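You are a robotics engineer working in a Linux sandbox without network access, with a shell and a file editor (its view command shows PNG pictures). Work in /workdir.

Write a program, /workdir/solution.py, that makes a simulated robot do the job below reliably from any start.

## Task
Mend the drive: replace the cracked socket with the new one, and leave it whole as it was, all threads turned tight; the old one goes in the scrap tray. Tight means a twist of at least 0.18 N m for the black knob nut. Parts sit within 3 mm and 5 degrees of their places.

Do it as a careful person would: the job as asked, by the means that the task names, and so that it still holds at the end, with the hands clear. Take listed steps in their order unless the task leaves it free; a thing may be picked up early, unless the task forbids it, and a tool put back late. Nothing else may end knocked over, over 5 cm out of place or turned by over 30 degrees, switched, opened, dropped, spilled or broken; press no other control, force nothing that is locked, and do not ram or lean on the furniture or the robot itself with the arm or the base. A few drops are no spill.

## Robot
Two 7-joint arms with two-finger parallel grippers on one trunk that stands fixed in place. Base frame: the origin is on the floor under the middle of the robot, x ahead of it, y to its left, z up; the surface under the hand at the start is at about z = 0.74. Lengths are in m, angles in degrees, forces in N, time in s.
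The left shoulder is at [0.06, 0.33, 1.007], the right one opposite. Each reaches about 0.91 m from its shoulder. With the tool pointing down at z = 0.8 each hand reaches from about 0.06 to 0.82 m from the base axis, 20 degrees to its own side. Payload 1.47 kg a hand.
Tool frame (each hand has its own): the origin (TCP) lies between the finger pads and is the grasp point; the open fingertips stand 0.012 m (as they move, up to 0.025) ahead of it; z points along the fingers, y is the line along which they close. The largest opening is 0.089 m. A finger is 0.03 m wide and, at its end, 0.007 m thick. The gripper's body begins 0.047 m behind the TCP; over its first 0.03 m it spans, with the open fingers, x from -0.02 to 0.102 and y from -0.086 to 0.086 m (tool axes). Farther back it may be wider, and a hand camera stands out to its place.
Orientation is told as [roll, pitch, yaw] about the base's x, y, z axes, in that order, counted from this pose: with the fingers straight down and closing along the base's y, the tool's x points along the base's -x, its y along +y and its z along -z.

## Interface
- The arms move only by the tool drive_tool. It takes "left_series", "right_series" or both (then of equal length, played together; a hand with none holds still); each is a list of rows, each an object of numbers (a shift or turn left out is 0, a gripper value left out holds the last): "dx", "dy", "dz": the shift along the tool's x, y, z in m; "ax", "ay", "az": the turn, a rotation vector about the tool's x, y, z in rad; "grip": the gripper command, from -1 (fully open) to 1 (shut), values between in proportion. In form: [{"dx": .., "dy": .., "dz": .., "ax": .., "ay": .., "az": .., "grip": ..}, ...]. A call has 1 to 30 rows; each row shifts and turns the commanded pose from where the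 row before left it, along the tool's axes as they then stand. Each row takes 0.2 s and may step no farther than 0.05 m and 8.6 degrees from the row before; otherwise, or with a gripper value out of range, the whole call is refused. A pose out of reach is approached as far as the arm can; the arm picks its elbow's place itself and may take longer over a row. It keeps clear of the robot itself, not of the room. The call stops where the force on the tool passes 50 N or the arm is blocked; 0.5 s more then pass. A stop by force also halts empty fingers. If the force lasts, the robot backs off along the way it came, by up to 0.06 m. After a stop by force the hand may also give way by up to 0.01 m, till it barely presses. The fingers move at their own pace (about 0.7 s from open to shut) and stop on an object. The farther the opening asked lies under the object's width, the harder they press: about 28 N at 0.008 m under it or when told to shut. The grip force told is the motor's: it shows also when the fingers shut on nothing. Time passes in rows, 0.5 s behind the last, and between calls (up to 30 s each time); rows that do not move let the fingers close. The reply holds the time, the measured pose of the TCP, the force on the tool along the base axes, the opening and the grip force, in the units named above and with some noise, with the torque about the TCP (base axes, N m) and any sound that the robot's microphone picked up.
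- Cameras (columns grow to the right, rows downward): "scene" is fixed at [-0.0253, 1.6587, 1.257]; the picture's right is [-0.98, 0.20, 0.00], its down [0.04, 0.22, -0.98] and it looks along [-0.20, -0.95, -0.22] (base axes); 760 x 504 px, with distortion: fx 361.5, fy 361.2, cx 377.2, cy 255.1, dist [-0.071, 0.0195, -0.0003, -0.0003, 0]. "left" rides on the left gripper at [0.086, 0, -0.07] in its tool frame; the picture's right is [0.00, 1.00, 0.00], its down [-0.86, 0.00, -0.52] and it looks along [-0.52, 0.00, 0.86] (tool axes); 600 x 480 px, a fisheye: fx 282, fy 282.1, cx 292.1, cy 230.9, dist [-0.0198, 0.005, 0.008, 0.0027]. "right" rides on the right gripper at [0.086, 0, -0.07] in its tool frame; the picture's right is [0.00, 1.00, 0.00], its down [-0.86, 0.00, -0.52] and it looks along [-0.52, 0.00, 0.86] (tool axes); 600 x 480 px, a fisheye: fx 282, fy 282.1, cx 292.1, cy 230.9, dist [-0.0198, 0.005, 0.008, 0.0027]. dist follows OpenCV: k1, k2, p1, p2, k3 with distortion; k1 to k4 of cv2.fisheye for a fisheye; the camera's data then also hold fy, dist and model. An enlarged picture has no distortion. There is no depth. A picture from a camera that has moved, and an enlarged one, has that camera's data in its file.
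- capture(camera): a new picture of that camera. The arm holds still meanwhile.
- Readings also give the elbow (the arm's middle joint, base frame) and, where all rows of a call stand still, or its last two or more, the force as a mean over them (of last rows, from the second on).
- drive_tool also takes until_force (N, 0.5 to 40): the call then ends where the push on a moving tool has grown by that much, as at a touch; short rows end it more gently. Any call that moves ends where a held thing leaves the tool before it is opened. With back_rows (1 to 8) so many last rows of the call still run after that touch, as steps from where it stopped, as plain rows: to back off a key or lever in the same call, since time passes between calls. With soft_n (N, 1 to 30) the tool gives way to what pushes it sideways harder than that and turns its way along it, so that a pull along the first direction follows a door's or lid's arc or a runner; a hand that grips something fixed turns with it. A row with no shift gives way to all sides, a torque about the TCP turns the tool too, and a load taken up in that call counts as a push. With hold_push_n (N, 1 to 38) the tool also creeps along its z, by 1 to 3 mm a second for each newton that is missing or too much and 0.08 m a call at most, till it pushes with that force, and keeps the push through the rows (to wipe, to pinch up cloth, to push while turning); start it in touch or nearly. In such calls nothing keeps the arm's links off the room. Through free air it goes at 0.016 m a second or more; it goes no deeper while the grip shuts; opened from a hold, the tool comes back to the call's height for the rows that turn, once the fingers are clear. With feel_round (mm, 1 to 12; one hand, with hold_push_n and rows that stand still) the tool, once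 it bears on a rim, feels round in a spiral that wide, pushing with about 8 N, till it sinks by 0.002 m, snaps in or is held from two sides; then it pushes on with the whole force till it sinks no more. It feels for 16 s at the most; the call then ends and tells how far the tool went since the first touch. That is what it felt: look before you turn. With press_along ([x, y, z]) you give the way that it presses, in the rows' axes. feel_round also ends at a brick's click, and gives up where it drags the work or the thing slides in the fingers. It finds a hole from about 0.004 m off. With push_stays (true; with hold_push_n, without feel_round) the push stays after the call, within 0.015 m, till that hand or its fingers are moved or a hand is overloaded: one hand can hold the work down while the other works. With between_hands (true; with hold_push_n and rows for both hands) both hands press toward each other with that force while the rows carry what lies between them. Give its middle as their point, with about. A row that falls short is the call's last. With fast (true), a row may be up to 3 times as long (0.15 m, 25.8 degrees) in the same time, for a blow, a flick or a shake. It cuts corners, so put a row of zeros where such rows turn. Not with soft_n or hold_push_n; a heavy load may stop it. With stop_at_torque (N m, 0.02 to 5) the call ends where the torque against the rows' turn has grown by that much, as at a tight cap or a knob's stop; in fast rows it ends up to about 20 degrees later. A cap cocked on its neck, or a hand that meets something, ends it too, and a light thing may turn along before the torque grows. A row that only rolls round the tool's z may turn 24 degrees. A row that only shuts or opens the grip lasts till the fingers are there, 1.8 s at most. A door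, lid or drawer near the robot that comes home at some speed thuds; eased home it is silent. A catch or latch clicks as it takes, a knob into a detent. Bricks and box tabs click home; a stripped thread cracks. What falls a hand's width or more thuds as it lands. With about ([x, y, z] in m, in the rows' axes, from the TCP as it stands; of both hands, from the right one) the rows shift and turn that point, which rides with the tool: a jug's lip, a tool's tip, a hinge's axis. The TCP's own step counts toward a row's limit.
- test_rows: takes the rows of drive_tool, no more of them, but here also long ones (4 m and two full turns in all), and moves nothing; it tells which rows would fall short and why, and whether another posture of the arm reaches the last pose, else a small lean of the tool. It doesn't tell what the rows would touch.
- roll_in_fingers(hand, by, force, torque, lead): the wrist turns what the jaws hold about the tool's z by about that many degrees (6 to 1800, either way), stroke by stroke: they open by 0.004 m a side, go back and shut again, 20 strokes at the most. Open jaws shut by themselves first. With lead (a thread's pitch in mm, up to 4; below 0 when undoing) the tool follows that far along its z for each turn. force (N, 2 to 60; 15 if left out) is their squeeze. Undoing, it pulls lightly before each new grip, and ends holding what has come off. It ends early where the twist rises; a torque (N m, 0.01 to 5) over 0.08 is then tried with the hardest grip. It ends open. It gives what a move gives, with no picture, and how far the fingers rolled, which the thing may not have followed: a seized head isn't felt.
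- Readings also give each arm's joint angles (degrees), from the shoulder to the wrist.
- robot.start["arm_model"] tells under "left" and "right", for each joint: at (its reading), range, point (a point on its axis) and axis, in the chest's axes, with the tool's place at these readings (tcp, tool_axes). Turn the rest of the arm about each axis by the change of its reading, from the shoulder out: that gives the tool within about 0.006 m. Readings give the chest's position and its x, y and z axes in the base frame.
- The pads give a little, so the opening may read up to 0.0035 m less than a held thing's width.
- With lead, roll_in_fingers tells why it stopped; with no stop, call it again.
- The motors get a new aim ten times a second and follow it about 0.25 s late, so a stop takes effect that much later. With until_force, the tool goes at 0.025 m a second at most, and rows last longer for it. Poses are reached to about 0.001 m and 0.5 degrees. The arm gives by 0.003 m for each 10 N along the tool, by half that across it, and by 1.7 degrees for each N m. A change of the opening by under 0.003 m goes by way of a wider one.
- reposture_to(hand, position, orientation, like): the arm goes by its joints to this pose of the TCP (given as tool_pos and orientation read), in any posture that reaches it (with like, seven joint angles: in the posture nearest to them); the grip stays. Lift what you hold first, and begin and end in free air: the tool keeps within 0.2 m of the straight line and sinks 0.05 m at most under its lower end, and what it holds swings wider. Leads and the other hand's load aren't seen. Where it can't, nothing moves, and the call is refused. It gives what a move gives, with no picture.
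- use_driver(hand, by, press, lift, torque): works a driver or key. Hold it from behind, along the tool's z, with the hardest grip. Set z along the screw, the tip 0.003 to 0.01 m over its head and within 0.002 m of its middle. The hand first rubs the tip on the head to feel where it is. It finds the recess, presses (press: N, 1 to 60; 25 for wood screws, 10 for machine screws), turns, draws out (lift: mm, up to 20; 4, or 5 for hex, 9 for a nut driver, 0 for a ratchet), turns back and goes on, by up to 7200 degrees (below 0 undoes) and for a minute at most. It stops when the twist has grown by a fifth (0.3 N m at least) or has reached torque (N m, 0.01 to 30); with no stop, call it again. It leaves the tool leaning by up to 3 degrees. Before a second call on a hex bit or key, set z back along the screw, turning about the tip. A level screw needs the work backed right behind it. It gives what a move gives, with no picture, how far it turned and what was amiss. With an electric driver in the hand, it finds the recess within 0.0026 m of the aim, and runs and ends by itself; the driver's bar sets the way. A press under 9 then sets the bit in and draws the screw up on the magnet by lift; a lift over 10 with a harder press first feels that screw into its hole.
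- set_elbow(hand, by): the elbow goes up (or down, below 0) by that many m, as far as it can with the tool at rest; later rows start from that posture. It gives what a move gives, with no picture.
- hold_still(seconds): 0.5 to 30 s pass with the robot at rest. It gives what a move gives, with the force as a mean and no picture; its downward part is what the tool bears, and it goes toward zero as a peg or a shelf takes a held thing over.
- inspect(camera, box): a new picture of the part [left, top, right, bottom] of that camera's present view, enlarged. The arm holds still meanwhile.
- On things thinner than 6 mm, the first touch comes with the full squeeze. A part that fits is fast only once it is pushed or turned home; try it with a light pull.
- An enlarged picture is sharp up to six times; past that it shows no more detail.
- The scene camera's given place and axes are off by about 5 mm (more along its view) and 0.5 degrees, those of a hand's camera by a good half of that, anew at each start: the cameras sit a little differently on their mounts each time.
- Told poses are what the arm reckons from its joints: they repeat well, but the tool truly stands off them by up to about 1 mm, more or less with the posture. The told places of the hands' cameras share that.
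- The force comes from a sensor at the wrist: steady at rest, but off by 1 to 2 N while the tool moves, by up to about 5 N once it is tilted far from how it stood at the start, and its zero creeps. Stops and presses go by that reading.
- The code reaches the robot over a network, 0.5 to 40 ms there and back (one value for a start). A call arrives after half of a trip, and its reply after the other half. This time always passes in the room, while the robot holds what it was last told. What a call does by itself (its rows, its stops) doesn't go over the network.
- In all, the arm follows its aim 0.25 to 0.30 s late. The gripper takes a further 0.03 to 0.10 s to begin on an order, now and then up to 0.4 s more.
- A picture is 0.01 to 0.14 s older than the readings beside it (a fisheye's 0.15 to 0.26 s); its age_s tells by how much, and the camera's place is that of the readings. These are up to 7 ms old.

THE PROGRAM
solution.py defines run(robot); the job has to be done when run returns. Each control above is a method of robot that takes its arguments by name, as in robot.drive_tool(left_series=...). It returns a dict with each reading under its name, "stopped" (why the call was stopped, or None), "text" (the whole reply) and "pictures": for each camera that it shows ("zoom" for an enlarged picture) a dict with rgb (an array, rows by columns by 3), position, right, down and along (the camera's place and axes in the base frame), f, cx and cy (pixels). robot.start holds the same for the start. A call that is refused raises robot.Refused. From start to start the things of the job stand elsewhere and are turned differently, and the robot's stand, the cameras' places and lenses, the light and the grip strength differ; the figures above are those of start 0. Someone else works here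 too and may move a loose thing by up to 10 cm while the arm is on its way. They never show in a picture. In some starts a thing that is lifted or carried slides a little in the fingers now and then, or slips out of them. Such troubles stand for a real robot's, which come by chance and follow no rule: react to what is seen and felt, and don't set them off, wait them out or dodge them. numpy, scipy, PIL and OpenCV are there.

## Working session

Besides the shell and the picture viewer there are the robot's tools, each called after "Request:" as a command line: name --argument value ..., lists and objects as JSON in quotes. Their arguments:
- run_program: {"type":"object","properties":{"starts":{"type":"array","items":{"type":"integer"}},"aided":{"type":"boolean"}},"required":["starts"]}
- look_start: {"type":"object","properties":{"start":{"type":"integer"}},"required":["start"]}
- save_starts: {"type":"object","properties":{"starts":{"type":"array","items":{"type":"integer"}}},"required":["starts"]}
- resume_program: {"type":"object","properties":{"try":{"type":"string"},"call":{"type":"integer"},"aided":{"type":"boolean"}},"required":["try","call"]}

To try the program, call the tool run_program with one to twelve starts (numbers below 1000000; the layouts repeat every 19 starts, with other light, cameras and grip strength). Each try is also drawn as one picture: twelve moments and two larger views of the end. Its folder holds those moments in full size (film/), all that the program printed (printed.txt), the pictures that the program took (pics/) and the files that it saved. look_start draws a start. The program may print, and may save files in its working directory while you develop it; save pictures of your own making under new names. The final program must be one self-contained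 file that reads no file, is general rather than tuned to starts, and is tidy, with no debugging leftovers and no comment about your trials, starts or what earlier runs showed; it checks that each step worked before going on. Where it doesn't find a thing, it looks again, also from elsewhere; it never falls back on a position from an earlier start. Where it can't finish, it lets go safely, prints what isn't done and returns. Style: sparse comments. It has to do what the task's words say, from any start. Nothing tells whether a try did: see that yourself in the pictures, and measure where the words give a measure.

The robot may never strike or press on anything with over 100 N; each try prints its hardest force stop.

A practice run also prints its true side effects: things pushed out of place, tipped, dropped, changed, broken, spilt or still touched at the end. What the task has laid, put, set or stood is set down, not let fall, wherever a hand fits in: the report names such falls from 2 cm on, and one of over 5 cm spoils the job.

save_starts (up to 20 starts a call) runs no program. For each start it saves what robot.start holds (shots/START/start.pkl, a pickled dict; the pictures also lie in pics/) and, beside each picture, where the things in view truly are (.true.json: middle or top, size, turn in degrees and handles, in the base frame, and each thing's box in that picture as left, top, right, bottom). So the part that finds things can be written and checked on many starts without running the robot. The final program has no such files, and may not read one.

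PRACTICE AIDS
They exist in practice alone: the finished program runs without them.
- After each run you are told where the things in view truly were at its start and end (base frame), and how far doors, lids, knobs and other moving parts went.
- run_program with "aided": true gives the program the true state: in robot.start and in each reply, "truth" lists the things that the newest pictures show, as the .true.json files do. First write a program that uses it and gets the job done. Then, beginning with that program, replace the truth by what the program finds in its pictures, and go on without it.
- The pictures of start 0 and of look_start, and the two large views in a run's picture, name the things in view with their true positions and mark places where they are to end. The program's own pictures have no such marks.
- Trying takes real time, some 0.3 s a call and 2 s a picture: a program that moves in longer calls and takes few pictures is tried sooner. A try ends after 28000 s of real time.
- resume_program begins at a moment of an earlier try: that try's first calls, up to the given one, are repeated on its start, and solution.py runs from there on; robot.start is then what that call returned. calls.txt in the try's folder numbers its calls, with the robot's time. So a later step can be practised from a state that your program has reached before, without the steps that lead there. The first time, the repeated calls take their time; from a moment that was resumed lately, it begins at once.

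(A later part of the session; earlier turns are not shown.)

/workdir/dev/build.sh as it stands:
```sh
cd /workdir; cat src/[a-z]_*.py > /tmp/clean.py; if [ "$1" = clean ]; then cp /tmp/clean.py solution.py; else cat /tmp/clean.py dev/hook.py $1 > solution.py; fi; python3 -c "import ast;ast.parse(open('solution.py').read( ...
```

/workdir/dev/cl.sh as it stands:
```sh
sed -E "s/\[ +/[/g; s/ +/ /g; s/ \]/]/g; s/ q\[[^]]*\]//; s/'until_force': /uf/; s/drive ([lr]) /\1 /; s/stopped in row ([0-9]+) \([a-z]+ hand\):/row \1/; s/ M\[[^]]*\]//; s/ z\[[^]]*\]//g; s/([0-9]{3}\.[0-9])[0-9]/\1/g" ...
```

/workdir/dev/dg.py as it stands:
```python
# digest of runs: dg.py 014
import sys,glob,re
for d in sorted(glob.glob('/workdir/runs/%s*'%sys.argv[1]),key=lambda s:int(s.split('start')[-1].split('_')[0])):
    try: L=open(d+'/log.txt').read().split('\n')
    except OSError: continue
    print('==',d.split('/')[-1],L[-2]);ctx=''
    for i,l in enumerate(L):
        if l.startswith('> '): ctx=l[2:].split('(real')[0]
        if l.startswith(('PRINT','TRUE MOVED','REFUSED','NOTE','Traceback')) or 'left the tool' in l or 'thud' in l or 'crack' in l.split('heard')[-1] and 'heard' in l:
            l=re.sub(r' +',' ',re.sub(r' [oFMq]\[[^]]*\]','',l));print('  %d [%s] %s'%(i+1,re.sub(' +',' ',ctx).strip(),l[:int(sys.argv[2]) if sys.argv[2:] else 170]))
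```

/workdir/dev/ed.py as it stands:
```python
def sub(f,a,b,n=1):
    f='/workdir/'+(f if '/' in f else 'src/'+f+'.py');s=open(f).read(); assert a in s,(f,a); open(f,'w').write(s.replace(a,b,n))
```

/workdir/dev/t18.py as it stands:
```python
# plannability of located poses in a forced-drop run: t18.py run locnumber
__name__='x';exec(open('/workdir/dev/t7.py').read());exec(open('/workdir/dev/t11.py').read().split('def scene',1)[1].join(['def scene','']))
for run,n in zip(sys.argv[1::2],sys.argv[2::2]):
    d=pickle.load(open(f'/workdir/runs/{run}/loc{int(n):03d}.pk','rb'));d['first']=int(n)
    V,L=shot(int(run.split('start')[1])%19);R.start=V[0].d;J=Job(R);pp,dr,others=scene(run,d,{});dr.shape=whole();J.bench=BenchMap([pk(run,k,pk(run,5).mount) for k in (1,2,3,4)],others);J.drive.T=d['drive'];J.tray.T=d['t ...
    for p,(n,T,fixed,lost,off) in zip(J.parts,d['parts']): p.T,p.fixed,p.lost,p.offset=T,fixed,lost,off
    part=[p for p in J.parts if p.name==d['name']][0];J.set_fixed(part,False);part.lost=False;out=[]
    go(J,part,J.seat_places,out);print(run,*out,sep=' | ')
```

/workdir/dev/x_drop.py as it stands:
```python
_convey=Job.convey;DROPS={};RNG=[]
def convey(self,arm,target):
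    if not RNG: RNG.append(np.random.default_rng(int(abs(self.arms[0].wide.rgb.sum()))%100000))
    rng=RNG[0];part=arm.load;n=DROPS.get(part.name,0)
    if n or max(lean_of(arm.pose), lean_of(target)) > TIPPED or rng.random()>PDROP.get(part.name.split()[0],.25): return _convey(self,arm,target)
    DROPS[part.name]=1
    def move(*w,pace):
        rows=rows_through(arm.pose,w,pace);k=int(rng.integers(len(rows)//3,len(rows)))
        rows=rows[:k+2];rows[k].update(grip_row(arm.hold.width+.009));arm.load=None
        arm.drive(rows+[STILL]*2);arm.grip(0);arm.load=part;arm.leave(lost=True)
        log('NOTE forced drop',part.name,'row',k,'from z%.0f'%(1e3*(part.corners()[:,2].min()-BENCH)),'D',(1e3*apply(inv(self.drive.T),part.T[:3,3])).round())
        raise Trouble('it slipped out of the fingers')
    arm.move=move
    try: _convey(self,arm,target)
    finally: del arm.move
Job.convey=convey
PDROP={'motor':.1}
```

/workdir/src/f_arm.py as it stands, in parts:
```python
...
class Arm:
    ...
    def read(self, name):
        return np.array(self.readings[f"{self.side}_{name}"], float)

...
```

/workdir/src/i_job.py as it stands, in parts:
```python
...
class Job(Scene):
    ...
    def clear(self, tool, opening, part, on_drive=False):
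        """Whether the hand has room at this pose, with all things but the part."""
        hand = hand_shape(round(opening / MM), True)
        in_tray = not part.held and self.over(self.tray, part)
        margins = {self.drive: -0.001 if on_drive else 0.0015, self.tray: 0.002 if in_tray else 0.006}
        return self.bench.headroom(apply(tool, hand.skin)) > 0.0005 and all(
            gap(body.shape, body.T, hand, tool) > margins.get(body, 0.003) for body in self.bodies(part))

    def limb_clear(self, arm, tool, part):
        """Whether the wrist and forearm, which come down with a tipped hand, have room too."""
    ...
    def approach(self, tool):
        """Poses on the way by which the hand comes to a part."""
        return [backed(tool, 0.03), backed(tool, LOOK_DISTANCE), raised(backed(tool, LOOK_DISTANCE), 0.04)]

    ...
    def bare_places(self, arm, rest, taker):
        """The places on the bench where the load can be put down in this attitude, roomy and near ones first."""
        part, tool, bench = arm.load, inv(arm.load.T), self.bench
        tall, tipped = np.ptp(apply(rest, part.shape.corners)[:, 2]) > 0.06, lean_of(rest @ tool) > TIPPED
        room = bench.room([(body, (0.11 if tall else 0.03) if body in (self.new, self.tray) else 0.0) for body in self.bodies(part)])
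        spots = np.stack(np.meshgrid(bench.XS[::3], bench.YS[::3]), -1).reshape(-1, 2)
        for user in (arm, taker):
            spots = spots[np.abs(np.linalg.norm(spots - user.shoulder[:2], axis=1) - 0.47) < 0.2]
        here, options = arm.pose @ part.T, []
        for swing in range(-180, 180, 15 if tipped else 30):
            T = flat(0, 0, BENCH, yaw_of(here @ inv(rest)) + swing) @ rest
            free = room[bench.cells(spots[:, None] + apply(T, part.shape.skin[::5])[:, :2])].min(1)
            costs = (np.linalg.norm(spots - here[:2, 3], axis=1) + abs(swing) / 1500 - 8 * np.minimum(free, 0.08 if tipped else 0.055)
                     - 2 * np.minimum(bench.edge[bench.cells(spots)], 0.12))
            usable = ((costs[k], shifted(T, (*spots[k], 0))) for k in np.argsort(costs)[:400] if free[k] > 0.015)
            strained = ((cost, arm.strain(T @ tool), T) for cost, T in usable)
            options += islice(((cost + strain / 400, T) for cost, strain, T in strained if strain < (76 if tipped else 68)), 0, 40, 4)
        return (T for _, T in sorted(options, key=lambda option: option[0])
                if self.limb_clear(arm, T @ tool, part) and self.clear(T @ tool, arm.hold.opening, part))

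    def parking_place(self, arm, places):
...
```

```bash
cd /workdir && python3 - <<'E'
exec(open('/workdir/dev/ed.py').read())
sub('i_job','''        return (T for _, T in sorted(options, key=lambda option: option[0])
                if self.limb_clear(arm, T @ tool, part) and self.clear(T @ tool, arm.hold.opening, part))
''','''        return (T for _, T in sorted(options, key=lambda option: option[0]) if self.limb_clear(arm, T @ tool, part)
                and all(self.clear(at, arm.hold.opening, part) for at in [T @ tool] + self.approach(T @ tool)))
''')
E
cat dev/t7.py | head -60; bash dev/build.sh dev/x_drop.py
```

```text
exec(open('/workdir/dev/vis.py').read())
for f in ['f_arm','g_parts','h_scene','i_job']: exec(compile(open(f'/workdir/src/{f}.py').read(),f,'exec'))
class R:
    Refused=KeyError
def setup(i):
    V,L=shot(i);R.start=V[0].d;J=Job(R)
    V=[a.wide for a in J.arms];J.drive.T=L['drive frame'];J.main=J.arms[0]
    J.new.T=L['new socket'];J.new.lost=False;find(V,J.tray,[J.drive],np.array([.55,0,0]),.5,.25);J.tray.lost=False
    J.bench=BenchMap(V,J.bodies());return J
def fake(arm,T):
    arm.readings.update({arm.side+'_tool_pos':T[:3,3],arm.side+'_orientation':Rotation.from_matrix(T[:3,:3]@DOWN).as_euler('xyz',degrees=True)})
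def go(J,p,places,out):
    if p.fixed: J.set_fixed(p,False)
    for k in range(5):
        if not places and J.on_bench(p): return
        arm,h=(places and J.plan(p,places)) or J.plan(p) or (None,None)
        if arm is None:
            p.lost=True;t=time.time();ways=list(islice(J.presses(p),40))
            got=next(((s,a,T) for s in J.slides(p) for a,T in ways if J.can_press(a,shifted(T,s),p)),None) if ways else None;p.lost=False
            if got is None: out.append(p.name+' FAIL ways %d'%len(ways));return
            out.append('DRAG %s l%.0f %.0fs'%((got[0]*1e3).round(),lean_of(got[2]),time.time()-t));p.T=shifted(p.T,got[0]);continue
        T=p.T@h.tool;fake(arm,T);arm.take(p,h)
        P=J.best_place(arm,p,h,places) if places else None;direct=P is not None
        if not direct: P=J.parking_place(arm,places)
        out.append('%s:%s w%.0f l%.0f>%.0f r%.0f>%.0f%s'%(p.name[:3],arm.side[0],h.width*1e3,lean_of(T),lean_of(P@h.tool),arm.roll(T),arm.roll(P@h.tool),' t%.0f z%.0f'%(tilt_of(P),1e3*(apply(P,p.shape.corners)[:,2].min()-BENCH)) if tilt_of(P)>1 else ''))
        fake(arm,P@h.tool);arm.leave()
        if direct and places==J.seat_places: J.set_fixed(p,True)
        if not direct and tilt_of(P)>1:
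            d=min([-UP,*p.shape.footings[:]],key=lambda d:angle_between(d,-P[2,:3])-20*(abs(d[2])<.1 or d[2]<-.99));p.T=flat(*P[:2,3],BENCH,yaw_of(P@inv(pose(rotation=laying(d)))))@p.shape.resting(laying(d))
        if direct: return
    out.append('LOOP')
if __name__=='__main__':
  for i in map(int,sys.argv[1:]):
    J=setup(i);t=time.time();out=[]
    try:
        for p in J.covers: go(J,p,None,out)
        go(J,J.old,J.tray_places,out)
        for p in [J.new]+J.covers[::-1]: go(J,p,J.seat_places,out)
    except Trouble as e: out.append(str(e))
    print(i,*[o for o in out if ' l0>0' not in o or ':r' in o or o[:3] in('new','cra')],len(out),'%.0fs'%(time.time()-t),sep=' | ',flush=True)
1950 solution.py
```

Request:
run_program --starts '[121,123,127,128,129,130]' --aided true

```text
start 121: the program ran to its end; ended at 1659 s after 835 calls; force stops 0; side effects: dr nut2 on the floor; picture: runs/028_start121/film.png
truly, at the start (base frame, m): drive frame middle [0.574, 0.179, 0.805], turned -152.0 degrees; new socket middle [0.449, -0.222, 0.752], turned -54.0 degrees; keeper block middle [0.535, 0.15, 0.846], turned -152.0 degrees; drive motor middle [0.595, 0.2, 0.816], turned -152.0 degrees; pulley guard middle [0.577, 0.173, 0.872], turned -152.0 degrees; tension spring pack middle [0.53, 0.202, 0.864], turned -152.0 degrees; black knob nut middle [0.669, 0.223, 0.873], turned -152.0 degrees; black knob nut middle [0.484, 0.123, 0.873], turned -152.0 degrees; cracked socket middle [0.551, 0.159, 0.828], turned -152.0 degrees; scrap tray top [0.665, -0.208, 0.744], turned -79.0 degrees; scrap tray middle [0.665, -0.208, 0.752], turned -82.0 degrees
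truly, at the end (base frame, m): drive frame middle [0.573, 0.18, 0.805], turned -151.0 degrees; new socket middle [0.551, 0.16, 0.828], turned -152.0 degrees; keeper block middle [0.535, 0.151, 0.846], turned -151.0 degrees; drive motor middle [0.595, 0.201, 0.816], turned -151.0 degrees; pulley guard middle [0.577, 0.173, 0.872], turned -151.0 degrees; tension spring pack middle [0.529, 0.203, 0.864], turned -152.0 degrees; black knob nut middle [0.731, 0.326, 0.75], turned -64.0 degrees; cracked socket middle [0.664, -0.208, 0.756], turned 97.0 degrees; scrap tray top [0.665, -0.208, 0.744], turned -79.0 degrees
guard: it slipped out of the fingers
keeper: it slipped out of the fingers
keeper: it has slid in the fingers
spring pack: it does not go in
spring pack: it does not go in
spring pack: it slipped out of the fingers
spring pack: it does not go in
spring pack: it does not go in
spring pack: it has popped out again
second knob nut: it slipped out of the fingers
Stopped: the second knob nut could not be moved. Not done: fit the second knob nut; fit the first knob nut.

start 123: the program ran to its end; ended at 1327 s after 656 calls; force stops 0; side effects: none; picture: runs/028_start123/film.png
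truly, at the start (base frame, m): drive frame middle [0.599, 0.245, 0.805], turned -112.0 degrees; new socket middle [0.522, -0.177, 0.752], turned 171.0 degrees; keeper block middle [0.586, 0.198, 0.846], turned -112.0 degrees; drive motor middle [0.602, 0.274, 0.816], turned -112.0 degrees; pulley guard middle [0.605, 0.242, 0.872], turned -112.0 degrees; tension spring pack middle [0.55, 0.235, 0.864], turned -112.0 degrees; black knob nut middle [0.644, 0.34, 0.873], turned -112.0 degrees; black knob nut middle [0.565, 0.145, 0.873], turned -112.0 degrees; cracked socket middle [0.593, 0.215, 0.828], turned -112.0 degrees; scrap tray top [0.515, 0.001, 0.744], turned 180.0 degrees; scrap tray middle [0.515, 0.001, 0.752], turned 177.0 degrees
truly, at the end (base frame, m): drive frame middle [0.598, 0.245, 0.805], turned -112.0 degrees; new socket middle [0.557, -0.014, 0.755], turned -120.0 degrees; keeper block middle [0.768, 0.211, 0.751], turned -95.0 degrees; drive motor middle [0.53, 0.57, 0.804], turned -143.0 degrees; pulley guard middle [0.475, 0.311, 0.754], turned -112.0 degrees; tension spring pack middle [0.582, 0.477, 0.747], turned -172.0 degrees; black knob nut middle [0.686, 0.431, 0.75], turned 162.0 degrees; black knob nut middle [0.686, 0.1, 0.75], turned 130.0 degrees; cracked socket middle [0.516, 0.001, 0.756], turned -136.0 degrees; scrap tray top [0.515, 0.001, 0.744], turned 180.0 degrees; brass thumb nut middle [0.525, -0.625, 0.748], turned -90.0 degrees
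keeper: it slipped out of the fingers
new socket: it slipped out of the fingers
new socket: no hand can get at it
new socket: no hand can get at it
new socket: no hand can get at it
new socket: no hand can get at it
new socket: no hand can get at it
new socket: no hand can get at it
new socket: no hand can get at it
new socket: no hand can get at it
new socket: no hand can get at it
new socket: no hand can get at it
new socket: no hand can get at it
new socket: no hand can get at it
new socket: no hand can get at it
new socket: no hand can get at it
new socket: no hand can get at it
new socket: no hand can get at it
new socket: no hand can get at it
Stopped: the new socket could not be moved. Not done: fit the new socket; fit the keeper; fit the motor; fit the spring pack; fit the guard; fit the second knob nut; fit the first knob nut.

start 127: the program ran to its end; ended at 1670 s after 869 calls; force stops 0; side effects: none; picture: runs/028_start127/film.png
truly, at the start (base frame, m): drive frame middle [0.656, 0.112, 0.805], turned -110.0 degrees; new socket middle [0.547, -0.215, 0.752], turned 101.0 degrees; keeper block middle [0.646, 0.065, 0.846], turned -110.0 degrees; drive motor middle [0.658, 0.142, 0.816], turned -110.0 degrees; pulley guard middle [0.662, 0.11, 0.872], turned -110.0 degrees; tension spring pack middle [0.608, 0.1, 0.864], turned -110.0 degrees; black knob nut middle [0.698, 0.208, 0.873], turned -110.0 degrees; black knob nut middle [0.627, 0.011, 0.873], turned -110.0 degrees; cracked socket middle [0.652, 0.082, 0.828], turned -110.0 degrees; scrap tray top [0.753, -0.293, 0.744], turned -88.0 degrees
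truly, at the end (base frame, m): drive frame middle [0.655, 0.112, 0.805], turned -110.0 degrees; new socket middle [0.651, 0.082, 0.828], turned -110.0 degrees; keeper block middle [0.645, 0.065, 0.846], turned -110.0 degrees; drive motor middle [0.657, 0.142, 0.816], turned -110.0 degrees; pulley guard middle [0.662, 0.11, 0.872], turned -110.0 degrees; tension spring pack middle [0.606, 0.101, 0.864], turned -110.0 degrees; black knob nut middle [0.697, 0.209, 0.873], turned 172.0 degrees; black knob nut middle [0.625, 0.011, 0.873], turned 39.0 degrees; cracked socket middle [0.752, -0.293, 0.756], turned -90.0 degrees; scrap tray top [0.753, -0.293, 0.744], turned -88.0 degrees
new socket: it slipped out of the fingers
second knob nut: the second knob nut is not where it was
second knob nut: the second knob nut is not where it was
second knob nut: it slipped out of the fingers
The drive is mended.

start 128: the program ran to its end; ended at 7240 s after 3538 calls; force stops 0; side effects: none; picture: runs/028_start128/film.png
truly, at the start (base frame, m): drive frame middle [0.631, 0.149, 0.805], turned -91.0 degrees; new socket middle [0.456, 0.125, 0.752], turned -137.0 degrees; keeper block middle [0.636, 0.101, 0.846], turned -91.0 degrees; drive motor middle [0.623, 0.177, 0.816], turned -91.0 degrees; pulley guard middle [0.637, 0.149, 0.872], turned -91.0 degrees; tension spring pack middle [0.589, 0.122, 0.864], turned -91.0 degrees; black knob nut middle [0.639, 0.254, 0.873], turned -91.0 degrees; black knob nut middle [0.635, 0.044, 0.873], turned -91.0 degrees; cracked socket middle [0.637, 0.119, 0.828], turned -91.0 degrees; scrap tray top [0.628, -0.271, 0.744], turned -80.0 degrees
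truly, at the end (base frame, m): drive frame middle [0.628, 0.148, 0.805], turned -91.0 degrees; new socket middle [0.634, 0.119, 0.828], turned -92.0 degrees; keeper block middle [0.634, 0.101, 0.846], turned -91.0 degrees; drive motor middle [0.621, 0.178, 0.816], turned -91.0 degrees; pulley guard middle [0.635, 0.148, 0.872], turned -91.0 degrees; tension spring pack middle [0.586, 0.122, 0.864], turned -91.0 degrees; black knob nut middle [0.637, 0.253, 0.873], turned -8.0 degrees; black knob nut middle [0.633, 0.043, 0.873], turned 58.0 degrees; cracked socket middle [0.632, -0.271, 0.756], turned -83.0 degrees; scrap tray top [0.628, -0.271, 0.744], turned -80.0 degrees
guard: it slipped out of the fingers
second knob nut: the second knob nut is not where it was
second knob nut: the second knob nut is not where it was
second knob nut: the second knob nut is not where it was
second knob nut: the second knob nut is not where it was
second knob nut: the second knob nut is not where it was
second knob nut: the second knob nut is not where it was
second knob nut: it slipped out of the fingers
first knob nut: the first knob nut is not where it was
first knob nut: the first knob nut is not where it was
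first knob nut: the first knob nut is not where it was
first knob nut: it slipped out of the fingers
first knob nut: the first knob nut is not where it was
first knob nut: the first knob nut is not where it was
The drive is mended.

start 129: the program ran to its end; ended at 10257 s after 5175 calls; force stops 0; side effects: none; picture: runs/028_start129/film.png
truly, at the start (base frame, m): drive frame middle [0.612, 0.194, 0.805], turned -123.0 degrees; new socket middle [0.592, -0.038, 0.752], turned -113.0 degrees; keeper block middle [0.591, 0.15, 0.846], turned -123.0 degrees; drive motor middle [0.62, 0.222, 0.816], turned -123.0 degrees; pulley guard middle [0.617, 0.19, 0.872], turned -123.0 degrees; tension spring pack middle [0.562, 0.193, 0.864], turned -123.0 degrees; black knob nut middle [0.675, 0.278, 0.873], turned -123.0 degrees; black knob nut middle [0.559, 0.102, 0.873], turned -123.0 degrees; cracked socket middle [0.601, 0.165, 0.828], turned -123.0 degrees; scrap tray top [0.555, -0.249, 0.744], turned -90.0 degrees; scrap tray middle [0.555, -0.249, 0.752], turned -92.0 degrees
truly, at the end (base frame, m): drive frame middle [0.606, 0.198, 0.805], turned -120.0 degrees; new socket middle [0.597, 0.169, 0.828], turned -120.0 degrees; keeper block middle [0.588, 0.153, 0.846], turned -120.0 degrees; drive motor middle [0.613, 0.227, 0.816], turned -119.0 degrees; pulley guard middle [0.612, 0.195, 0.872], turned -119.0 degrees; tension spring pack middle [0.556, 0.195, 0.864], turned -120.0 degrees; black knob nut middle [0.663, 0.286, 0.873], turned 152.0 degrees; black knob nut middle [0.56, 0.103, 0.873], turned -84.0 degrees; cracked socket middle [0.558, -0.249, 0.755], turned -77.0 degrees; scrap tray top [0.555, -0.249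, 0.744], turned -90.0 degrees
first knob nut: it slipped out of the fingers
guard: it slipped out of the fingers
cracked socket: it slipped out of the fingers
cracked socket: it slipped out of the fingers
motor: it slipped out of the fingers
motor: it slipped out of the fingers
motor: it slipped out of the fingers
motor: it slipped out of the fingers
guard: the guard is not where it was
second knob nut: the second knob nut is not where it was
second knob nut: it slipped out of the fingers
second knob nut: the second knob nut is not where it was
first knob nut: it slipped out of the fingers
first knob nut: the first knob nut is not where it was
first knob nut: the first knob nut is not where it was
first knob nut: the first knob nut is not where it was
first knob nut: the first knob nut is not where it was
first knob nut: the first knob nut is not where it was
first knob nut: the first knob nut is not where it was
first knob nut: the first knob nut is not where it was
first knob nut: the first knob nut is not where it was
first knob nut: the first knob nut is not where it was
first knob nut: the first knob nut is not where it was
first knob nut: the first knob nut is not where it was
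first knob nut: the first knob nut is not where it was
first knob nut: the first knob nut is not where it was
first knob nut: the first knob nut is not where it was
first knob nut: the first knob nut is not where it was
first knob nut: the first knob nut is not where it was
first knob nut: the first knob nut is not where it was
Stopped: the first knob nut could not be moved. Not done: fit the first knob nut.

start 130: the program ran to its end; ended at 2412 s after 1321 calls; force stops 0; side effects: none; picture: runs/028_start130/film.png
truly, at the start (base frame, m): drive frame middle [0.532, 0.165, 0.805], turned -126.0 degrees; new socket middle [0.609, -0.054, 0.752], turned -157.0 degrees; keeper block middle [0.51, 0.122, 0.846], turned -126.0 degrees; drive motor middle [0.542, 0.193, 0.816], turned -126.0 degrees; pulley guard middle [0.538, 0.161, 0.872], turned -126.0 degrees; tension spring pack middle [0.483, 0.167, 0.864], turned -126.0 degrees; black knob nut middle [0.599, 0.246, 0.873], turned -126.0 degrees; black knob nut middle [0.476, 0.076, 0.873], turned -126.0 degrees; cracked socket middle [0.52, 0.137, 0.828], turned -126.0 degrees; scrap tray top [0.686, -0.276, 0.744], turned -79.0 degrees
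truly, at the end (base frame, m): drive frame middle [0.532, 0.165, 0.805], turned -126.0 degrees; new socket middle [0.52, 0.138, 0.828], turned -124.0 degrees; keeper block middle [0.51, 0.122, 0.846], turned -126.0 degrees; drive motor middle [0.542, 0.194, 0.816], turned -127.0 degrees; pulley guard middle [0.684, 0.145, 0.754], turned -126.0 degrees; tension spring pack middle [0.454, 0.27, 0.747], turned -127.0 degrees; black knob nut middle [0.655, 0.325, 0.75], turned 175.0 degrees; black knob nut middle [0.46, -0.035, 0.75], turned 116.0 degrees; cracked socket middle [0.683, -0.276, 0.756], turned -81.0 degrees; scrap tray top [0.686, -0.276, 0.744], turned -79.0 degrees
new socket: it slipped out of the fingers
spring pack: it slipped out of the fingers
spring pack: the spring pack is not where it was
spring pack: it does not snap in with this side up
spring pack: it does not snap in with this side up
spring pack: it does not snap in with this side up
spring pack: it does not snap in with this side up
spring pack: it does not snap in with this side up
spring pack: it does not snap in with this side up
spring pack: it does not snap in with this side up
spring pack: it does not snap in with this side up
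spring pack: it does not snap in with this side up
spring pack: it does not snap in with this side up
spring pack: it does not snap in with this side up
spring pack: it does not snap in with this side up
spring pack: it does not snap in with this side up
spring pack: it does not snap in with this side up
spring pack: it does not snap in with this side up
spring pack: it does not snap in with this side up
Stopped: the spring pack could not be moved. Not done: fit the spring pack; fit the guard; fit the second knob nut; fit the first knob nut.
```

```bash
cd /workdir; python3 dev/dg.py 028 200 | awk '/start128/,/start129/' | cut -c1-260 | head -70
```

```text
== 028_start128 END real 8444
  215 [park left] NOTE forced drop guard row 14 from z31 D [-296. -2. 31.]
  216 [park left] PRINT guard: it slipped out of the fingers
  239 [recover] NOTE located True guard [639.78 415.78 739.85] y-10.4 t0.5 m0.81 {[0.64, 0.416, 0.754] y-10.0 t0 z[0.74, 0.769]} loc023
  633 [screw_down second knob nut] PRINT second knob nut: the second knob nut is not where it was
  665 [recover] NOTE located True second knob nut [633.59 43.32 864.81] y-77.6 t1.1 m0.74 {[0.641, 0.355, 0.75] y29.0 t0 z[0.74, 0.76]} {[0.633, 0.043, 0.873] y54.0 t0 z[0.863, 0.883]} loc096
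  875 [screw_down second knob nut] PRINT second knob nut: the second knob nut is not where it was
  982 [recover] NOTE located True second knob nut [633.3 43.15 864.75] y-85.9 t0.3 m0.83 {[0.641, 0.355, 0.75] y29.0 t0 z[0.74, 0.76]} {[0.633, 0.043, 0.873] y91.0 t0 z[0.863, 0.883]} loc141
  1198 [screw_down second knob nut] PRINT second knob nut: the second knob nut is not where it was
  1307 [recover] NOTE located True second knob nut [635.02 42.71 864.99] y-65.6 t0.8 m0.74 {[0.641, 0.355, 0.75] y29.0 t0 z[0.74, 0.76]} {[0.635, 0.043, 0.873] y157.0 t0 z[0.863, 0.883]} loc186
  1510 [screw_down second knob nut] PRINT second knob nut: the second knob nut is not where it was
  1619 [recover] NOTE located True second knob nut [633.64 42.56 864.73] y-25.3 t0.3 m0.77 {[0.641, 0.355, 0.75] y29.0 t0 z[0.74, 0.76]} {[0.633, 0.042, 0.873] y-118.0 t0 z[0.863, 0.883]} loc231
  1831 [screw_down second knob nut] PRINT second knob nut: the second knob nut is not where it was
  1939 [recover] NOTE located True second knob nut [632.96 42.23 864.71] y10.0 t0.1 m0.77 {[0.641, 0.355, 0.75] y29.0 t0 z[0.74, 0.76]} {[0.633, 0.042, 0.873] y-38.0 t0 z[0.863, 0.883]} loc276
  2148 [screw_down second knob nut] PRINT second knob nut: the second knob nut is not where it was
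  2254 [recover] NOTE located True second knob nut [632.65 42.19 864.63] y58.1 t0.8 m0.83 {[0.641, 0.355, 0.75] y29.0 t0 z[0.74, 0.76]} {[0.633, 0.042, 0.873] y9.0 t0 z[0.863, 0.883]} loc321
  2394 [install left second knob nut] NOTE forced drop second knob nut row 1 from z159 D [106. 0. 157.]
  2395 [install left second knob nut] PRINT second knob nut: it slipped out of the fingers
  2416 [recover] NOTE located True second knob nut [632.98 42.07 870.64] y146.1 t0.8 m0.78 {[0.641, 0.355, 0.75] y29.0 t0 z[0.74, 0.76]} {[0.633, 0.042, 0.879] y98.0 t0 z[0.869, 0.889]} loc330
  2621 [screw_down first knob nut] PRINT first knob nut: the first knob nut is not where it was
  2642 [recover] NOTE located True first knob nut [638.28 252.28 864.83] y33.6 t0.3 m0.84 {[0.638, 0.252, 0.873] y75.0 t0 z[0.863, 0.883]} {[0.633, 0.042, 0.873] y57.0 t0 z[0.863, 0.883]} loc355
  2856 [screw_down first knob nut] PRINT first knob nut: the first knob nut is not where it was
  2877 [recover] NOTE located True first knob nut [638.49 252.39 864.8 ] y31.8 t0.1 m0.69 {[0.638, 0.252, 0.873] y119.0 t0 z[0.863, 0.883]} {[0.633, 0.043, 0.873] y57.0 t0 z[0.863, 0.883]} loc370
  3093 [screw_down first knob nut] PRINT first knob nut: the first knob nut is not where it was
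  3114 [recover] NOTE located True first knob nut [638.61 252.73 864.68] y34.2 t0.1 m0.69 {[0.638, 0.253, 0.873] y167.0 t0 z[0.863, 0.883]} {[0.633, 0.043, 0.873] y57.0 t0 z[0.863, 0.883]} loc385
  3256 [install left first knob nut] NOTE forced drop first knob nut row 3 from z155 D [-105. 0. 154.]
  3257 [install left first knob nut] PRINT first knob nut: it slipped out of the fingers
  3278 [recover] NOTE located True first knob nut [638.73 252.7 870.93] y111.6 t0.4 m0.75 {[0.638, 0.253, 0.879] y-116.0 t0 z[0.869, 0.889]} {[0.633, 0.043, 0.873] y57.0 t0 z[0.863, 0.883]} loc394
  3372 [screw_down first knob nut] PRINT first knob nut: the first knob nut is not where it was
  3393 [recover] NOTE located True first knob nut [638.33 253.05 864.71] y111.0 t1.0 m0.65 {[0.638, 0.253, 0.873] y-161.0 t0 z[0.863, 0.883]} {[0.633, 0.043, 0.873] y57.0 t0 z[0.863, 0.883]} loc409
  3607 [screw_down first knob nut] PRINT first knob nut: the first knob nut is not where it was
  3628 [recover] NOTE located True first knob nut [637.64 253.11 864.64] y137.5 t0.4 m0.78 {[0.637, 0.253, 0.873] y-91.0 t0 z[0.863, 0.883]} {[0.633, 0.043, 0.873] y58.0 t0 z[0.863, 0.883]} loc424
  3846 [screw_down first knob nut] PRINT The drive is mended.
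== 028_start129 END real 11262
```

```bash
cd /workdir && sed -n '624,636p;866,876p' runs/028_start128/log.txt | bash dev/cl.sh 260; python3 dev/dg.py 028 200 | awk '/start129/,/start130/' | cut -c1-230 | head -42
```

```text
 c467 l t885 n1 p[633.3 43.2 899.2] o[-0.3 -0.2 -130.5] F[-3.3 0.9 0.5] w29.3 
 c468 l t886 n1 p[633.3 43.2 899.2] o[-0.1 -0.1 -133.4] F[-3.6 1. 1.4] w28.8 
 c469 l t886 n1 p[633.3 43.2 899.2] o[-0.3 -0.2 -136.3] F[-3.8 1.8 1.2] w28.8 
 c470 l t887 n1 p[633.3 43.3 899.1] o[-0.1 -0.1 -139.6] F[-1.7 0. 0.2] w29.3 
 c471 l t888 n1 p[633.5 43.4 899.1] o[-0.3 -0.2 -142.3] F[-3.4 0.4 0.9] w29.3 
 c472 l t889 n1 p[633.5 43.4 899.2] o[-0.3 -0.2 -142.4] F[0.11 -0.24 0.27] w38.4 
 c473 l t891 n6 p[634.4 43.1 969.8] o[-0.1 -0.1 -142.9] F[0. -0.2 0.] w38.4 
 fit [87] drive m0.85 [636.8 148.6 739.9] y-91.3 t0.2 d[-0.16 -0.1 0.01 0.01 -0.08 0.04] | second knob nut m0.33 [634.7 43.92 863.1] y-88.9 t0.5 d[0.15 0.49 -0.27 -0.64 -0.2 1.7] | 
 true {[0.629, 0.148, 0.805] y-91.0 t0} {[0.641, 0.355, 0.75] y29.0 t0} {[0.633, 0.043, 0.873] y54.0 t0}
PRINT second knob nut: the second knob nut is not where it was
> recover (real 1638)
 c475 l t892 n2 p[634.1 43.3 979.] o[-0.1 -0.2 -142.9] F[0.3 -0.4 0.] w38.4 
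 c476 repos l t894 n0 p[635.7 63.8 1019.9] o[0.2 -0.2 -91.5] F[0.5 -0.3 0.2] w38.4 
 c693 l t1354 n1 p[633.6 43.4 898.7] o[-0.3 0.2 -153.2] F[0.5 -1.1 0.5] w29.5 
 c694 l t1354 n1 p[633.7 43.4 898.7] o[-0.3 0.2 -156.] F[0.9 -0.5 -0.4] w29.5 
 c695 l t1355 n1 p[633.6 43.4 898.7] o[-0.3 0.2 -159.2] F[-0.3 0. 0.4] w29.3 
 c696 l t1356 n1 p[633.8 43.5 898.8] o[-0.3 0.3 -162.2] F[1.4 -1. 0.] w28.8 
 c697 l t1357 n1 p[633.8 43.4 898.8] o[-0.4 0.2 -165.2] F[0.3 -0.2 0.5] w29.3 
 c698 l t1358 n1 p[633.8 43.4 898.8] o[-0.4 0.2 -165.8] F[0.45 -0.08 0.18] w38.4 
 c699 l t1360 n7 p[633.5 42.7 968.5] o[-0.4 0.2 -165.3] F[0.4 -0.7 0.] w38.4 
 fit [105] drive m0.83 [636.4 147.7 740.9] y-91.3 t0.2 d[-0.43 -0.52 -0.01 0.02 0.01 -0.04] | second knob nut m0.34 [635.2 44.09 864.4] y-100.1 t1.3 d[0.3 0.7 -0.28 -0.18 1.11 1.33] | 
 true {[0.629, 0.148, 0.805] y-91.0 t0} {[0.641, 0.355, 0.75] y29.0 t0} {[0.633, 0.043, 0.873] y91.0 t0}
PRINT second knob nut: the second knob nut is not where it was
> recover (real 2477)
== 028_start129 END real 11262
  88 [park left] KEYS ['stopped', 'text', 't', 'left_tool_pos', 'left_orientation', 'left_wrist_force', 'left_mean force', 'left_moment', 'left_grip_width', 'left_grip_force', 'left_joint angles', 'left_elbow', 'right
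  89 [park left]  c76 drive l t159 n7 p[694.7 324.3 915.4] w38.0 heard: thud
  91 [park left] NOTE forced drop first knob nut row 3 from z142 D [-154. -9. 141.]
  92 [park left] PRINT first knob nut: it slipped out of the fingers
  115 [recover] NOTE located True first knob nut [782.84 405. 761.21] y67.4 t179.3 m0.85 {[0.783, 0.405, 0.75] y85.0 t180 z[0.74, 0.76]} {[0.559, 0.102, 0.873] y-123.0 t0 z[0.863, 0.883]} loc013
  217 [park left] NOTE forced drop guard row 10 from z30 D [ -79. -151. 31.]
  218 [park left] PRINT guard: it slipped out of the fingers
  241 [recover] NOTE located True guard [535.45 326.06 740.6 ] y-114.7 t0.3 m0.86 {[0.536, 0.325, 0.754] y-115.0 t0 z[0.74, 0.769]} loc027
  341 [scrap left cracked socket]  c271 drive l t505 n20 p[582.4 48.4 892.2] w0.0 stopped in row 8 (left hand): the held thing left the tool 
  342 [scrap left cracked socket] PRINT cracked socket: it slipped out of the fingers
  365 [recover] NOTE located True cracked socket [576.09 103.14 776.17] y-20.2 t169.3 m0.85 {[0.578, 0.105, 0.764] y-50.0 t170 z[0.749, 0.779]} loc051
  393 [drag cracked socket] NOTE located True cracked socket [576.16 103.06 776.44] y-19.8 t168.7 m0.84 {[0.578, 0.105, 0.764] y-50.0 t169 z[0.748, 0.779]} loc057
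  421 [drag cracked socket] NOTE located True cracked socket [576.36 103.09 776.45] y-22.0 t168.7 m0.84 {[0.578, 0.105, 0.764] y-50.0 t169 z[0.748, 0.779]} loc063
  449 [drag cracked socket] NOTE located True cracked socket [576.32 103.21 776.41] y-17.5 t168.6 m0.83 {[0.578, 0.105, 0.764] y-50.0 t169 z[0.748, 0.779]} loc069
  477 [drag cracked socket] NOTE located True cracked socket [576.12 103.25 776.54] y-20.5 t168.6 m0.84 {[0.578, 0.105, 0.764] y-50.0 t169 z[0.748, 0.779]} loc075
  505 [drag cracked socket] NOTE located True cracked socket [576.29 103.27 775.94] y-18.7 t168.6 m0.87 {[0.578, 0.105, 0.764] y-50.0 t169 z[0.748, 0.779]} loc081
  534 [drag cracked socket] NOTE located True cracked socket [583.85 101.46 776.32] y-19.8 t170.0 m0.86 {[0.585, 0.103, 0.764] y-62.0 t171 z[0.748, 0.779]} loc087
  563 [drag cracked socket] NOTE located True cracked socket [583.87 101.47 776.27] y-21.7 t169.9 m0.87 {[0.585, 0.103, 0.764] y-62.0 t171 z[0.748, 0.779]} loc093
  592 [drag cracked socket] NOTE located True cracked socket [583.79 101.67 776.18] y-20.4 t169.8 m0.88 {[0.585, 0.103, 0.764] y-62.0 t171 z[0.748, 0.779]} loc099
  621 [drag cracked socket] NOTE located True cracked socket [583.65 100.54 775.83] y-18.7 t170.5 m0.85 {[0.585, 0.102, 0.763] y-61.0 t171 z[0.748, 0.779]} loc105
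  650 [drag cracked socket] NOTE located True cracked socket [583.66 99.69 776.33] y-15.9 t171.3 m0.86 {[0.585, 0.101, 0.763] y-61.0 t171 z[0.748, 0.778]} loc111
  679 [drag cracked socket] NOTE located True cracked socket [585.97 99.66 776.09] y-21.3 t170.0 m0.88 {[0.587, 0.101, 0.764] y-61.0 t170 z[0.748, 0.779]} loc117
  708 [drag cracked socket] NOTE located True cracked socket [594.3 96.6 776.66] y35.2 t177.0 m0.87 {[0.595, 0.097, 0.763] y-63.0 t178 z[0.75, 0.776]} loc123
  740 [scrap right cracked socket] NOTE forced drop cracked socket row 13 from z67 D [372. 178. 89.]
  741 [scrap right cracked socket] PRINT cracked socket: it slipped out of the fingers
  764 [recover] NOTE located True cracked socket [ 589.42 -185.6 771.29] y-84.9 t74.9 m0.86 {[0.6, -0.184, 0.773] y-83.0 t73 z[0.758, 0.789]} loc136
  876 [install left motor]  c771 drive l t1524 n15 p[668.6 358.6 933.7] w0.0 stopped in row 10 (left hand): the held thing left the tool 
  877 [install left motor] PRINT motor: it slipped out of the fingers
  900 [recover] NOTE located True motor [686.06 442.4 741.03] y-145.6 t0.1 m0.82 {[0.667, 0.447, 0.804] y-145.0 t0 z[0.74, 0.868]} loc162
  919 [install left motor] TRUE MOVED pulley guard [ 536. 325. 754. -115. 0.] [ 529. 328. 754. -111. 0.]
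  921 [install left motor] NOTE forced drop motor row 6 from z149 D [-146. -41. 148.]
  922 [install left motor] PRINT motor: it slipped out of the fingers
  942 [recover] NOTE located True motor [671.61 357.54 773.49] y177.8 t86.1 m0.70 {[0.619, 0.317, 0.782] y148.0 t85 z[0.719, 0.846]} loc171
  960 [park left]  c841 drive l t1645 n18 p[633.9 344.5 874.8] w0.0 stopped in row 7 (left hand): the held thing left the tool 
  961 [park left] PRINT motor: it slipped out of the fingers
  984 [recover] NOTE located True motor [670.9 388.21 764.96] y171.2 t81.0 m0.64 {[0.616, 0.354, 0.779] y146.0 t80 z[0.711, 0.848]} loc180
  1001 [park left]  c876 drive l t1719 n6 p[ 627. 345.9 1019.7] w0.0 stopped in row 6 (left hand): the held thing left the tool heard: thud
  1002 [park left] PRINT motor: it slipped out of the fingers
  1022 [recover] NOTE located True motor [681.68 377.1 764.77] y163.2 t80.0 m0.65 {[0.621, 0.353, 0.78] y136.0 t80 z[0.71, 0.849]} loc189
  1127 [pick left guard lean 0 w37] PRINT guard: the guard is not where it was
  1149 [recover] NOTE located True guard [528.56 328.91 740.28] y-110.7 t0.3 m0.86 {[0.529, 0.328, 0.754] y-111.0 t0 z[0.74, 0.769]} loc213
```

```bash
cd /workdir && python3 dev/dg.py 028 200 | awk '/start130/,/start131/' | cut -c1-200 | head -22; grep -n "^> " runs/028_start130/log.txt | sed -n '38,75p' | cut -c1-70 | tr '\n' ';'
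```

```text
== 028_start130 END real 3464
  351 [install left new socket]  c269 drive l t489 n15 p[518.6 137.5 908.5] w76.0 heard: thud
  353 [install left new socket] NOTE forced drop new socket row 11 from z141 D [ 30. -0. 141.]
  354 [install left new socket] PRINT new socket: it slipped out of the fingers
  379 [recover] NOTE located True new socket [527.55 -19.6 752.38] y60.8 t91.0 m0.88 {[0.517, -0.014, 0.751] y60.0 t90 z[0.74, 0.762]} loc052
  427 [park right] NOTE located True new socket [547.31 -2.76 741.32] y47.5 t0.7 m0.85 {[0.547, -0.002, 0.752] y48.0 t0 z[0.74, 0.764]} loc062
  560 [install left spring pack]  c420 drive l t767 n8 p[478.7 238.9 914.9] w20.8 heard: thud
  562 [install left spring pack] NOTE forced drop spring pack row 4 from z146 D [-28. -93. 146.]
  563 [install left spring pack] PRINT spring pack: it slipped out of the fingers
  586 [recover] NOTE located True spring pack [486.82 264.52 741.5 ] y170.0 t1.5 m0.76 {[0.486, 0.265, 0.747] y170.0 t180 z[0.74, 0.754]} loc091
  599 [pick right spring pack lean 9 w12] PRINT spring pack: the spring pack is not where it was
  622 [recover] NOTE located True spring pack [421.79 306.71 740.92] y170.1 t1.1 m0.80 {[0.421, 0.307, 0.747] y170.0 t180 z[0.74, 0.754]} loc099
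  666 [push_home left] PRINT spring pack: it does not snap in with this side up
  697 [park left] NOTE located True spring pack [469.73 300.13 741.01] y-127.2 t0.0 m0.79 {[0.469, 0.3, 0.747] y-127.0 t180 z[0.74, 0.754]} loc113
  735 [push_home left] PRINT spring pack: it does not snap in with this side up
  766 [park left] NOTE located True spring pack [470.07 300.26 740.76] y-126.3 t0.5 m0.77 loc126
  804 [push_home left] PRINT spring pack: it does not snap in with this side up
  835 [park left] NOTE located True spring pack [455.15 269.72 740.08] y-126.0 t0.9 m0.79 loc139
  872 [push_home left] PRINT spring pack: it does not snap in with this side up
  903 [park left] NOTE located True spring pack [455.12 269.7 740.65] y-125.5 t0.6 m0.76 loc152
  947 [push_home left] PRINT spring pack: it does not snap in with this side up
  978 [park left] NOTE located True spring pack [473.85 316.26 740.99] y-154.0 t0.2 m0.83 {[0.474, 0.317, 0.747] y-154.0 t180 z[0.74, 0.754]} loc166
469:> pick left keeper lean 0 w22 (real 1146);486:> install left keeper  (real 1172);495:> push_home left   (real 1188);503:> push_home left   (real 1200);510:> carry motor   (real 1214);511:> pick left motor lean 0 w52 (real 1214);526:> install left motor  (real 1236);536:> push_home left   (real 1259);543:> carry spring pack   (real 1272);544:> pick left spring pack lean 0 w12 (real 1272);559:> install left spring pack  (real 1295);564:> recover  (real 1299);587:> pick right spring pack lean 9 w12 (real 1362);600:> recover  (real 1387);623:> pick left spring pack lean 1 w12 (real 1449);638:> install left spring pack  (real 1476);647:> push_home left   (real 1492);654:> push_home left   (real 1502);662:> push_home left   (real 1518);667:> recover  (real 1529);669:> park left  (real 1531);698:> pick left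 spring pack lean 0 w12 (real 1613);713:> install left spring pack  (real 1641);723:> push_home left   (real 1658);731:> push_home left   (real 1674);736:> recover  (real 1686);738:> park left  (real 1688);767:> pick left spring pack lean 0 w12 (real 1768);781:> install left spring pack  (real 1795);791:> push_home left   (real 1810);800:> push_home left   (real 1826);805:> recover  (real 1835);807:> park left  (real 1839);836:> pick left spring pack lean 1 w12 (real 1912);849:> install left spring pack  (real 1937);859:> push_home left   (real 1953);868:> push_home left   (real 1969);873:> recover  (real 1978);
```

```bash
cd /workdir && grep -l "loc" dev/t*.py; cat dev/t19.py; cat dev/pv.py; python3 dev/dg.py 028 200 | awk '/start123/,/start127/' | cut -c1-200 | head -12; ls runs/028_start123/loc*
```

```text
dev/t18.py
dev/t19.py
import sys;sys.argv=['x']
exec(open('/workdir/dev/t18.py').read())
def load(run,n):
    d=pickle.load(open(f'/workdir/runs/{run}/loc{int(n):03d}.pk','rb'));d['first']=int(n)
    V,L=shot(int(run.split('start')[1])%19);R.start=V[0].d;J=Job(R);pp,dr,others=scene(run,d,{});dr.shape=whole();J.bench=BenchMap([pk(run,k,pk(run,5).mount) for k in (1,2,3,4)],others);J.drive.T=d['drive'];J.tray.T=d['tray'];J.tray.lost=False
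    for p,(n,T,fixed,lost,off) in zip(J.parts,d['parts']): p.T,p.fixed,p.lost,p.offset=T,fixed,lost,off
    part=[p for p in J.parts if p.name==d['name']][0];J.set_fixed(part,False);part.lost=False
    return J,part
def tool(p,o): return pose(np.array(p)*1e-3,Rotation.from_euler('xyz',o,degrees=True).as_matrix()@DOWN)
# pv.py run n n n ... : show saved views (raw, or the fitted overlay with j prefix)
exec(open('/workdir/dev/vis.py').read())
ims=[]
for a in sys.argv[2:]:
    if a[0]=='j': im=cv2.imread('/workdir/runs/%s/v%03d.jpg'%(sys.argv[1],int(a[1:])))[...,::-1]
    else: im=overlay(pk(sys.argv[1],int(a)),[])
    ims.append(cv2.resize(im,None,fx=420/im.shape[0],fy=420/im.shape[0],interpolation=cv2.INTER_AREA))
show(ims,3)
== 028_start123 END real 2097
  288 [park left] NOTE forced drop keeper row 2 from z130 D [ 44. 60. 130.]
  289 [park left] PRINT keeper: it slipped out of the fingers
  312 [recover] NOTE located True keeper [767.24 199.9 752.83] y-95.5 t88.8 m0.88 {[0.768, 0.211, 0.751] y-95.0 t90 z[0.74, 0.762]} loc038
  359 [install left new socket] NOTE forced drop new socket row 8 from z69 D [196. 35. 69.]
  360 [install left new socket] PRINT new socket: it slipped out of the fingers
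  383 [recover] NOTE located True new socket [557.06 -15.82 768.07] y43.8 t176.5 m0.78 {[0.557, -0.014, 0.755] y-120.0 t176 z[0.74, 0.769]} loc052
  385 [drag new socket] PRINT new socket: no hand can get at it
  406 [recover] NOTE located True new socket [557.06 -15.76 768.22] y44.4 t175.5 m0.83 {[0.557, -0.014, 0.755] y-120.0 t176 z[0.74, 0.769]} loc058
  408 [drag new socket] PRINT new socket: no hand can get at it
  429 [recover] NOTE located True new socket [556.96 -15.88 767.89] y49.1 t175.4 m0.81 {[0.557, -0.014, 0.755] y-120.0 t176 z[0.74, 0.769]} loc064
  431 [drag new socket] PRINT new socket: no hand can get at it
runs/028_start123/loc033.pk
runs/028_start123/loc047.pk
runs/028_start123/loc053.pk
runs/028_start123/loc059.pk
runs/028_start123/loc065.pk
runs/028_start123/loc071.pk
runs/028_start123/loc077.pk
runs/028_start123/loc083.pk
runs/028_start123/loc089.pk
runs/028_start123/loc095.pk
runs/028_start123/loc101.pk
runs/028_start123/loc107.pk
runs/028_start123/loc113.pk
runs/028_start123/loc119.pk
runs/028_start123/loc125.pk
runs/028_start123/loc131.pk
runs/028_start123/loc137.pk
runs/028_start123/loc143.pk
```

```bash
cd /workdir && python3 dev/pv.py 028_start123 j50 j51 j52 && cp /tmp/m.png /tmp/m1.png && python3 dev/pv.py 028_start129 j49 j50 j51 && python3 -c "
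from PIL import Image
a,b=Image.open('/tmp/m1.png'),Image.open('/tmp/m.png');c=Image.new('RGB',(a.width,a.height+b.height));c.paste(a,(0,0));c.paste(b,(0,a.height));c.save('/tmp/m.png')"; cat dev/t18.py | head -30
```

```text
# plannability of located poses in a forced-drop run: t18.py run locnumber
__name__='x';exec(open('/workdir/dev/t7.py').read());exec(open('/workdir/dev/t11.py').read().split('def scene',1)[1].join(['def scene','']))
for run,n in zip(sys.argv[1::2],sys.argv[2::2]):
    d=pickle.load(open(f'/workdir/runs/{run}/loc{int(n):03d}.pk','rb'));d['first']=int(n)
    V,L=shot(int(run.split('start')[1])%19);R.start=V[0].d;J=Job(R);pp,dr,others=scene(run,d,{});dr.shape=whole();J.bench=BenchMap([pk(run,k,pk(run,5).mount) for k in (1,2,3,4)],others);J.drive.T=d['drive'];J.tray.T=d['tray'];J.tray.lost=False
    for p,(n,T,fixed,lost,off) in zip(J.parts,d['parts']): p.T,p.fixed,p.lost,p.offset=T,fixed,lost,off
    part=[p for p in J.parts if p.name==d['name']][0];J.set_fixed(part,False);part.lost=False;out=[]
    go(J,part,J.seat_places,out);print(run,*out,sep=' | ')[ WARN:0@0.349] global loadsave.cpp:275 findDecoder imread_('/workdir/runs/028_start123/v050.jpg'): can't open/read file: check file path/integrity
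Traceback (most recent call last):
  File "/workdir/dev/pv.py", line 5, in <module>
    if a[0]=='j': im=cv2.imread('/workdir/runs/%s/v%03d.jpg'%(sys.argv[1],int(a[1:])))[...,::-1]
                     ~~~~~~~~~~~~~~~~~~~~~~~~~~~~~~~~~~~~~~~~~~~~~~~~~~~~~~~~~~~~~~~~~^^^^^^^^^^
TypeError: 'NoneType' object is not subscriptable
```

View /tmp/m.png

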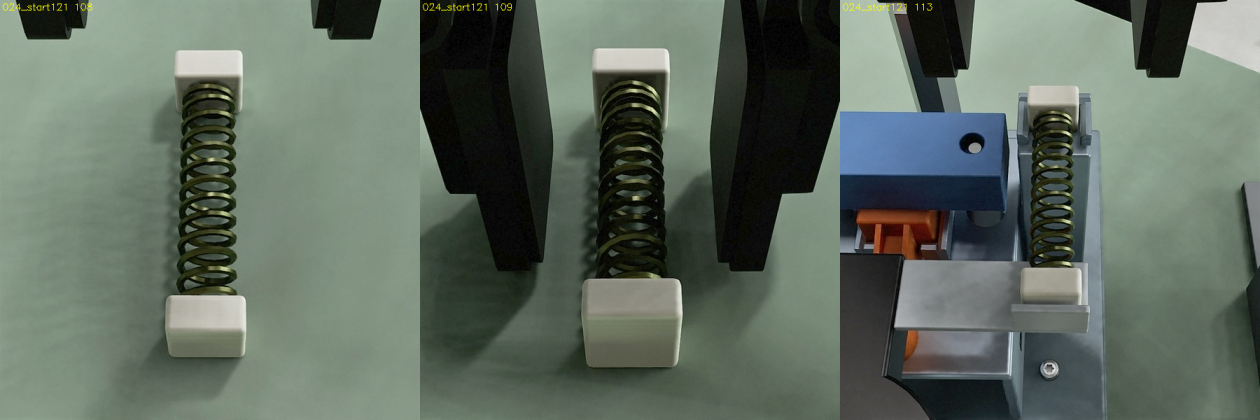

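```bash
cd /workdir && python3 dev/pv.py 028_start123 50 51 52 && cp /tmp/m.png /tmp/m1.png && python3 dev/pv.py 028_start129 49 50 51 && python3 -c "
from PIL import Image
a,b=Image.open('/tmp/m1.png'),Image.open('/tmp/m.png');c=Image.new('RGB',(a.width,a.height+b.height));c.paste(a,(0,0));c.paste(b,(0,a.height));c.save('/tmp/m.png')"
```

```text
(no output)
```

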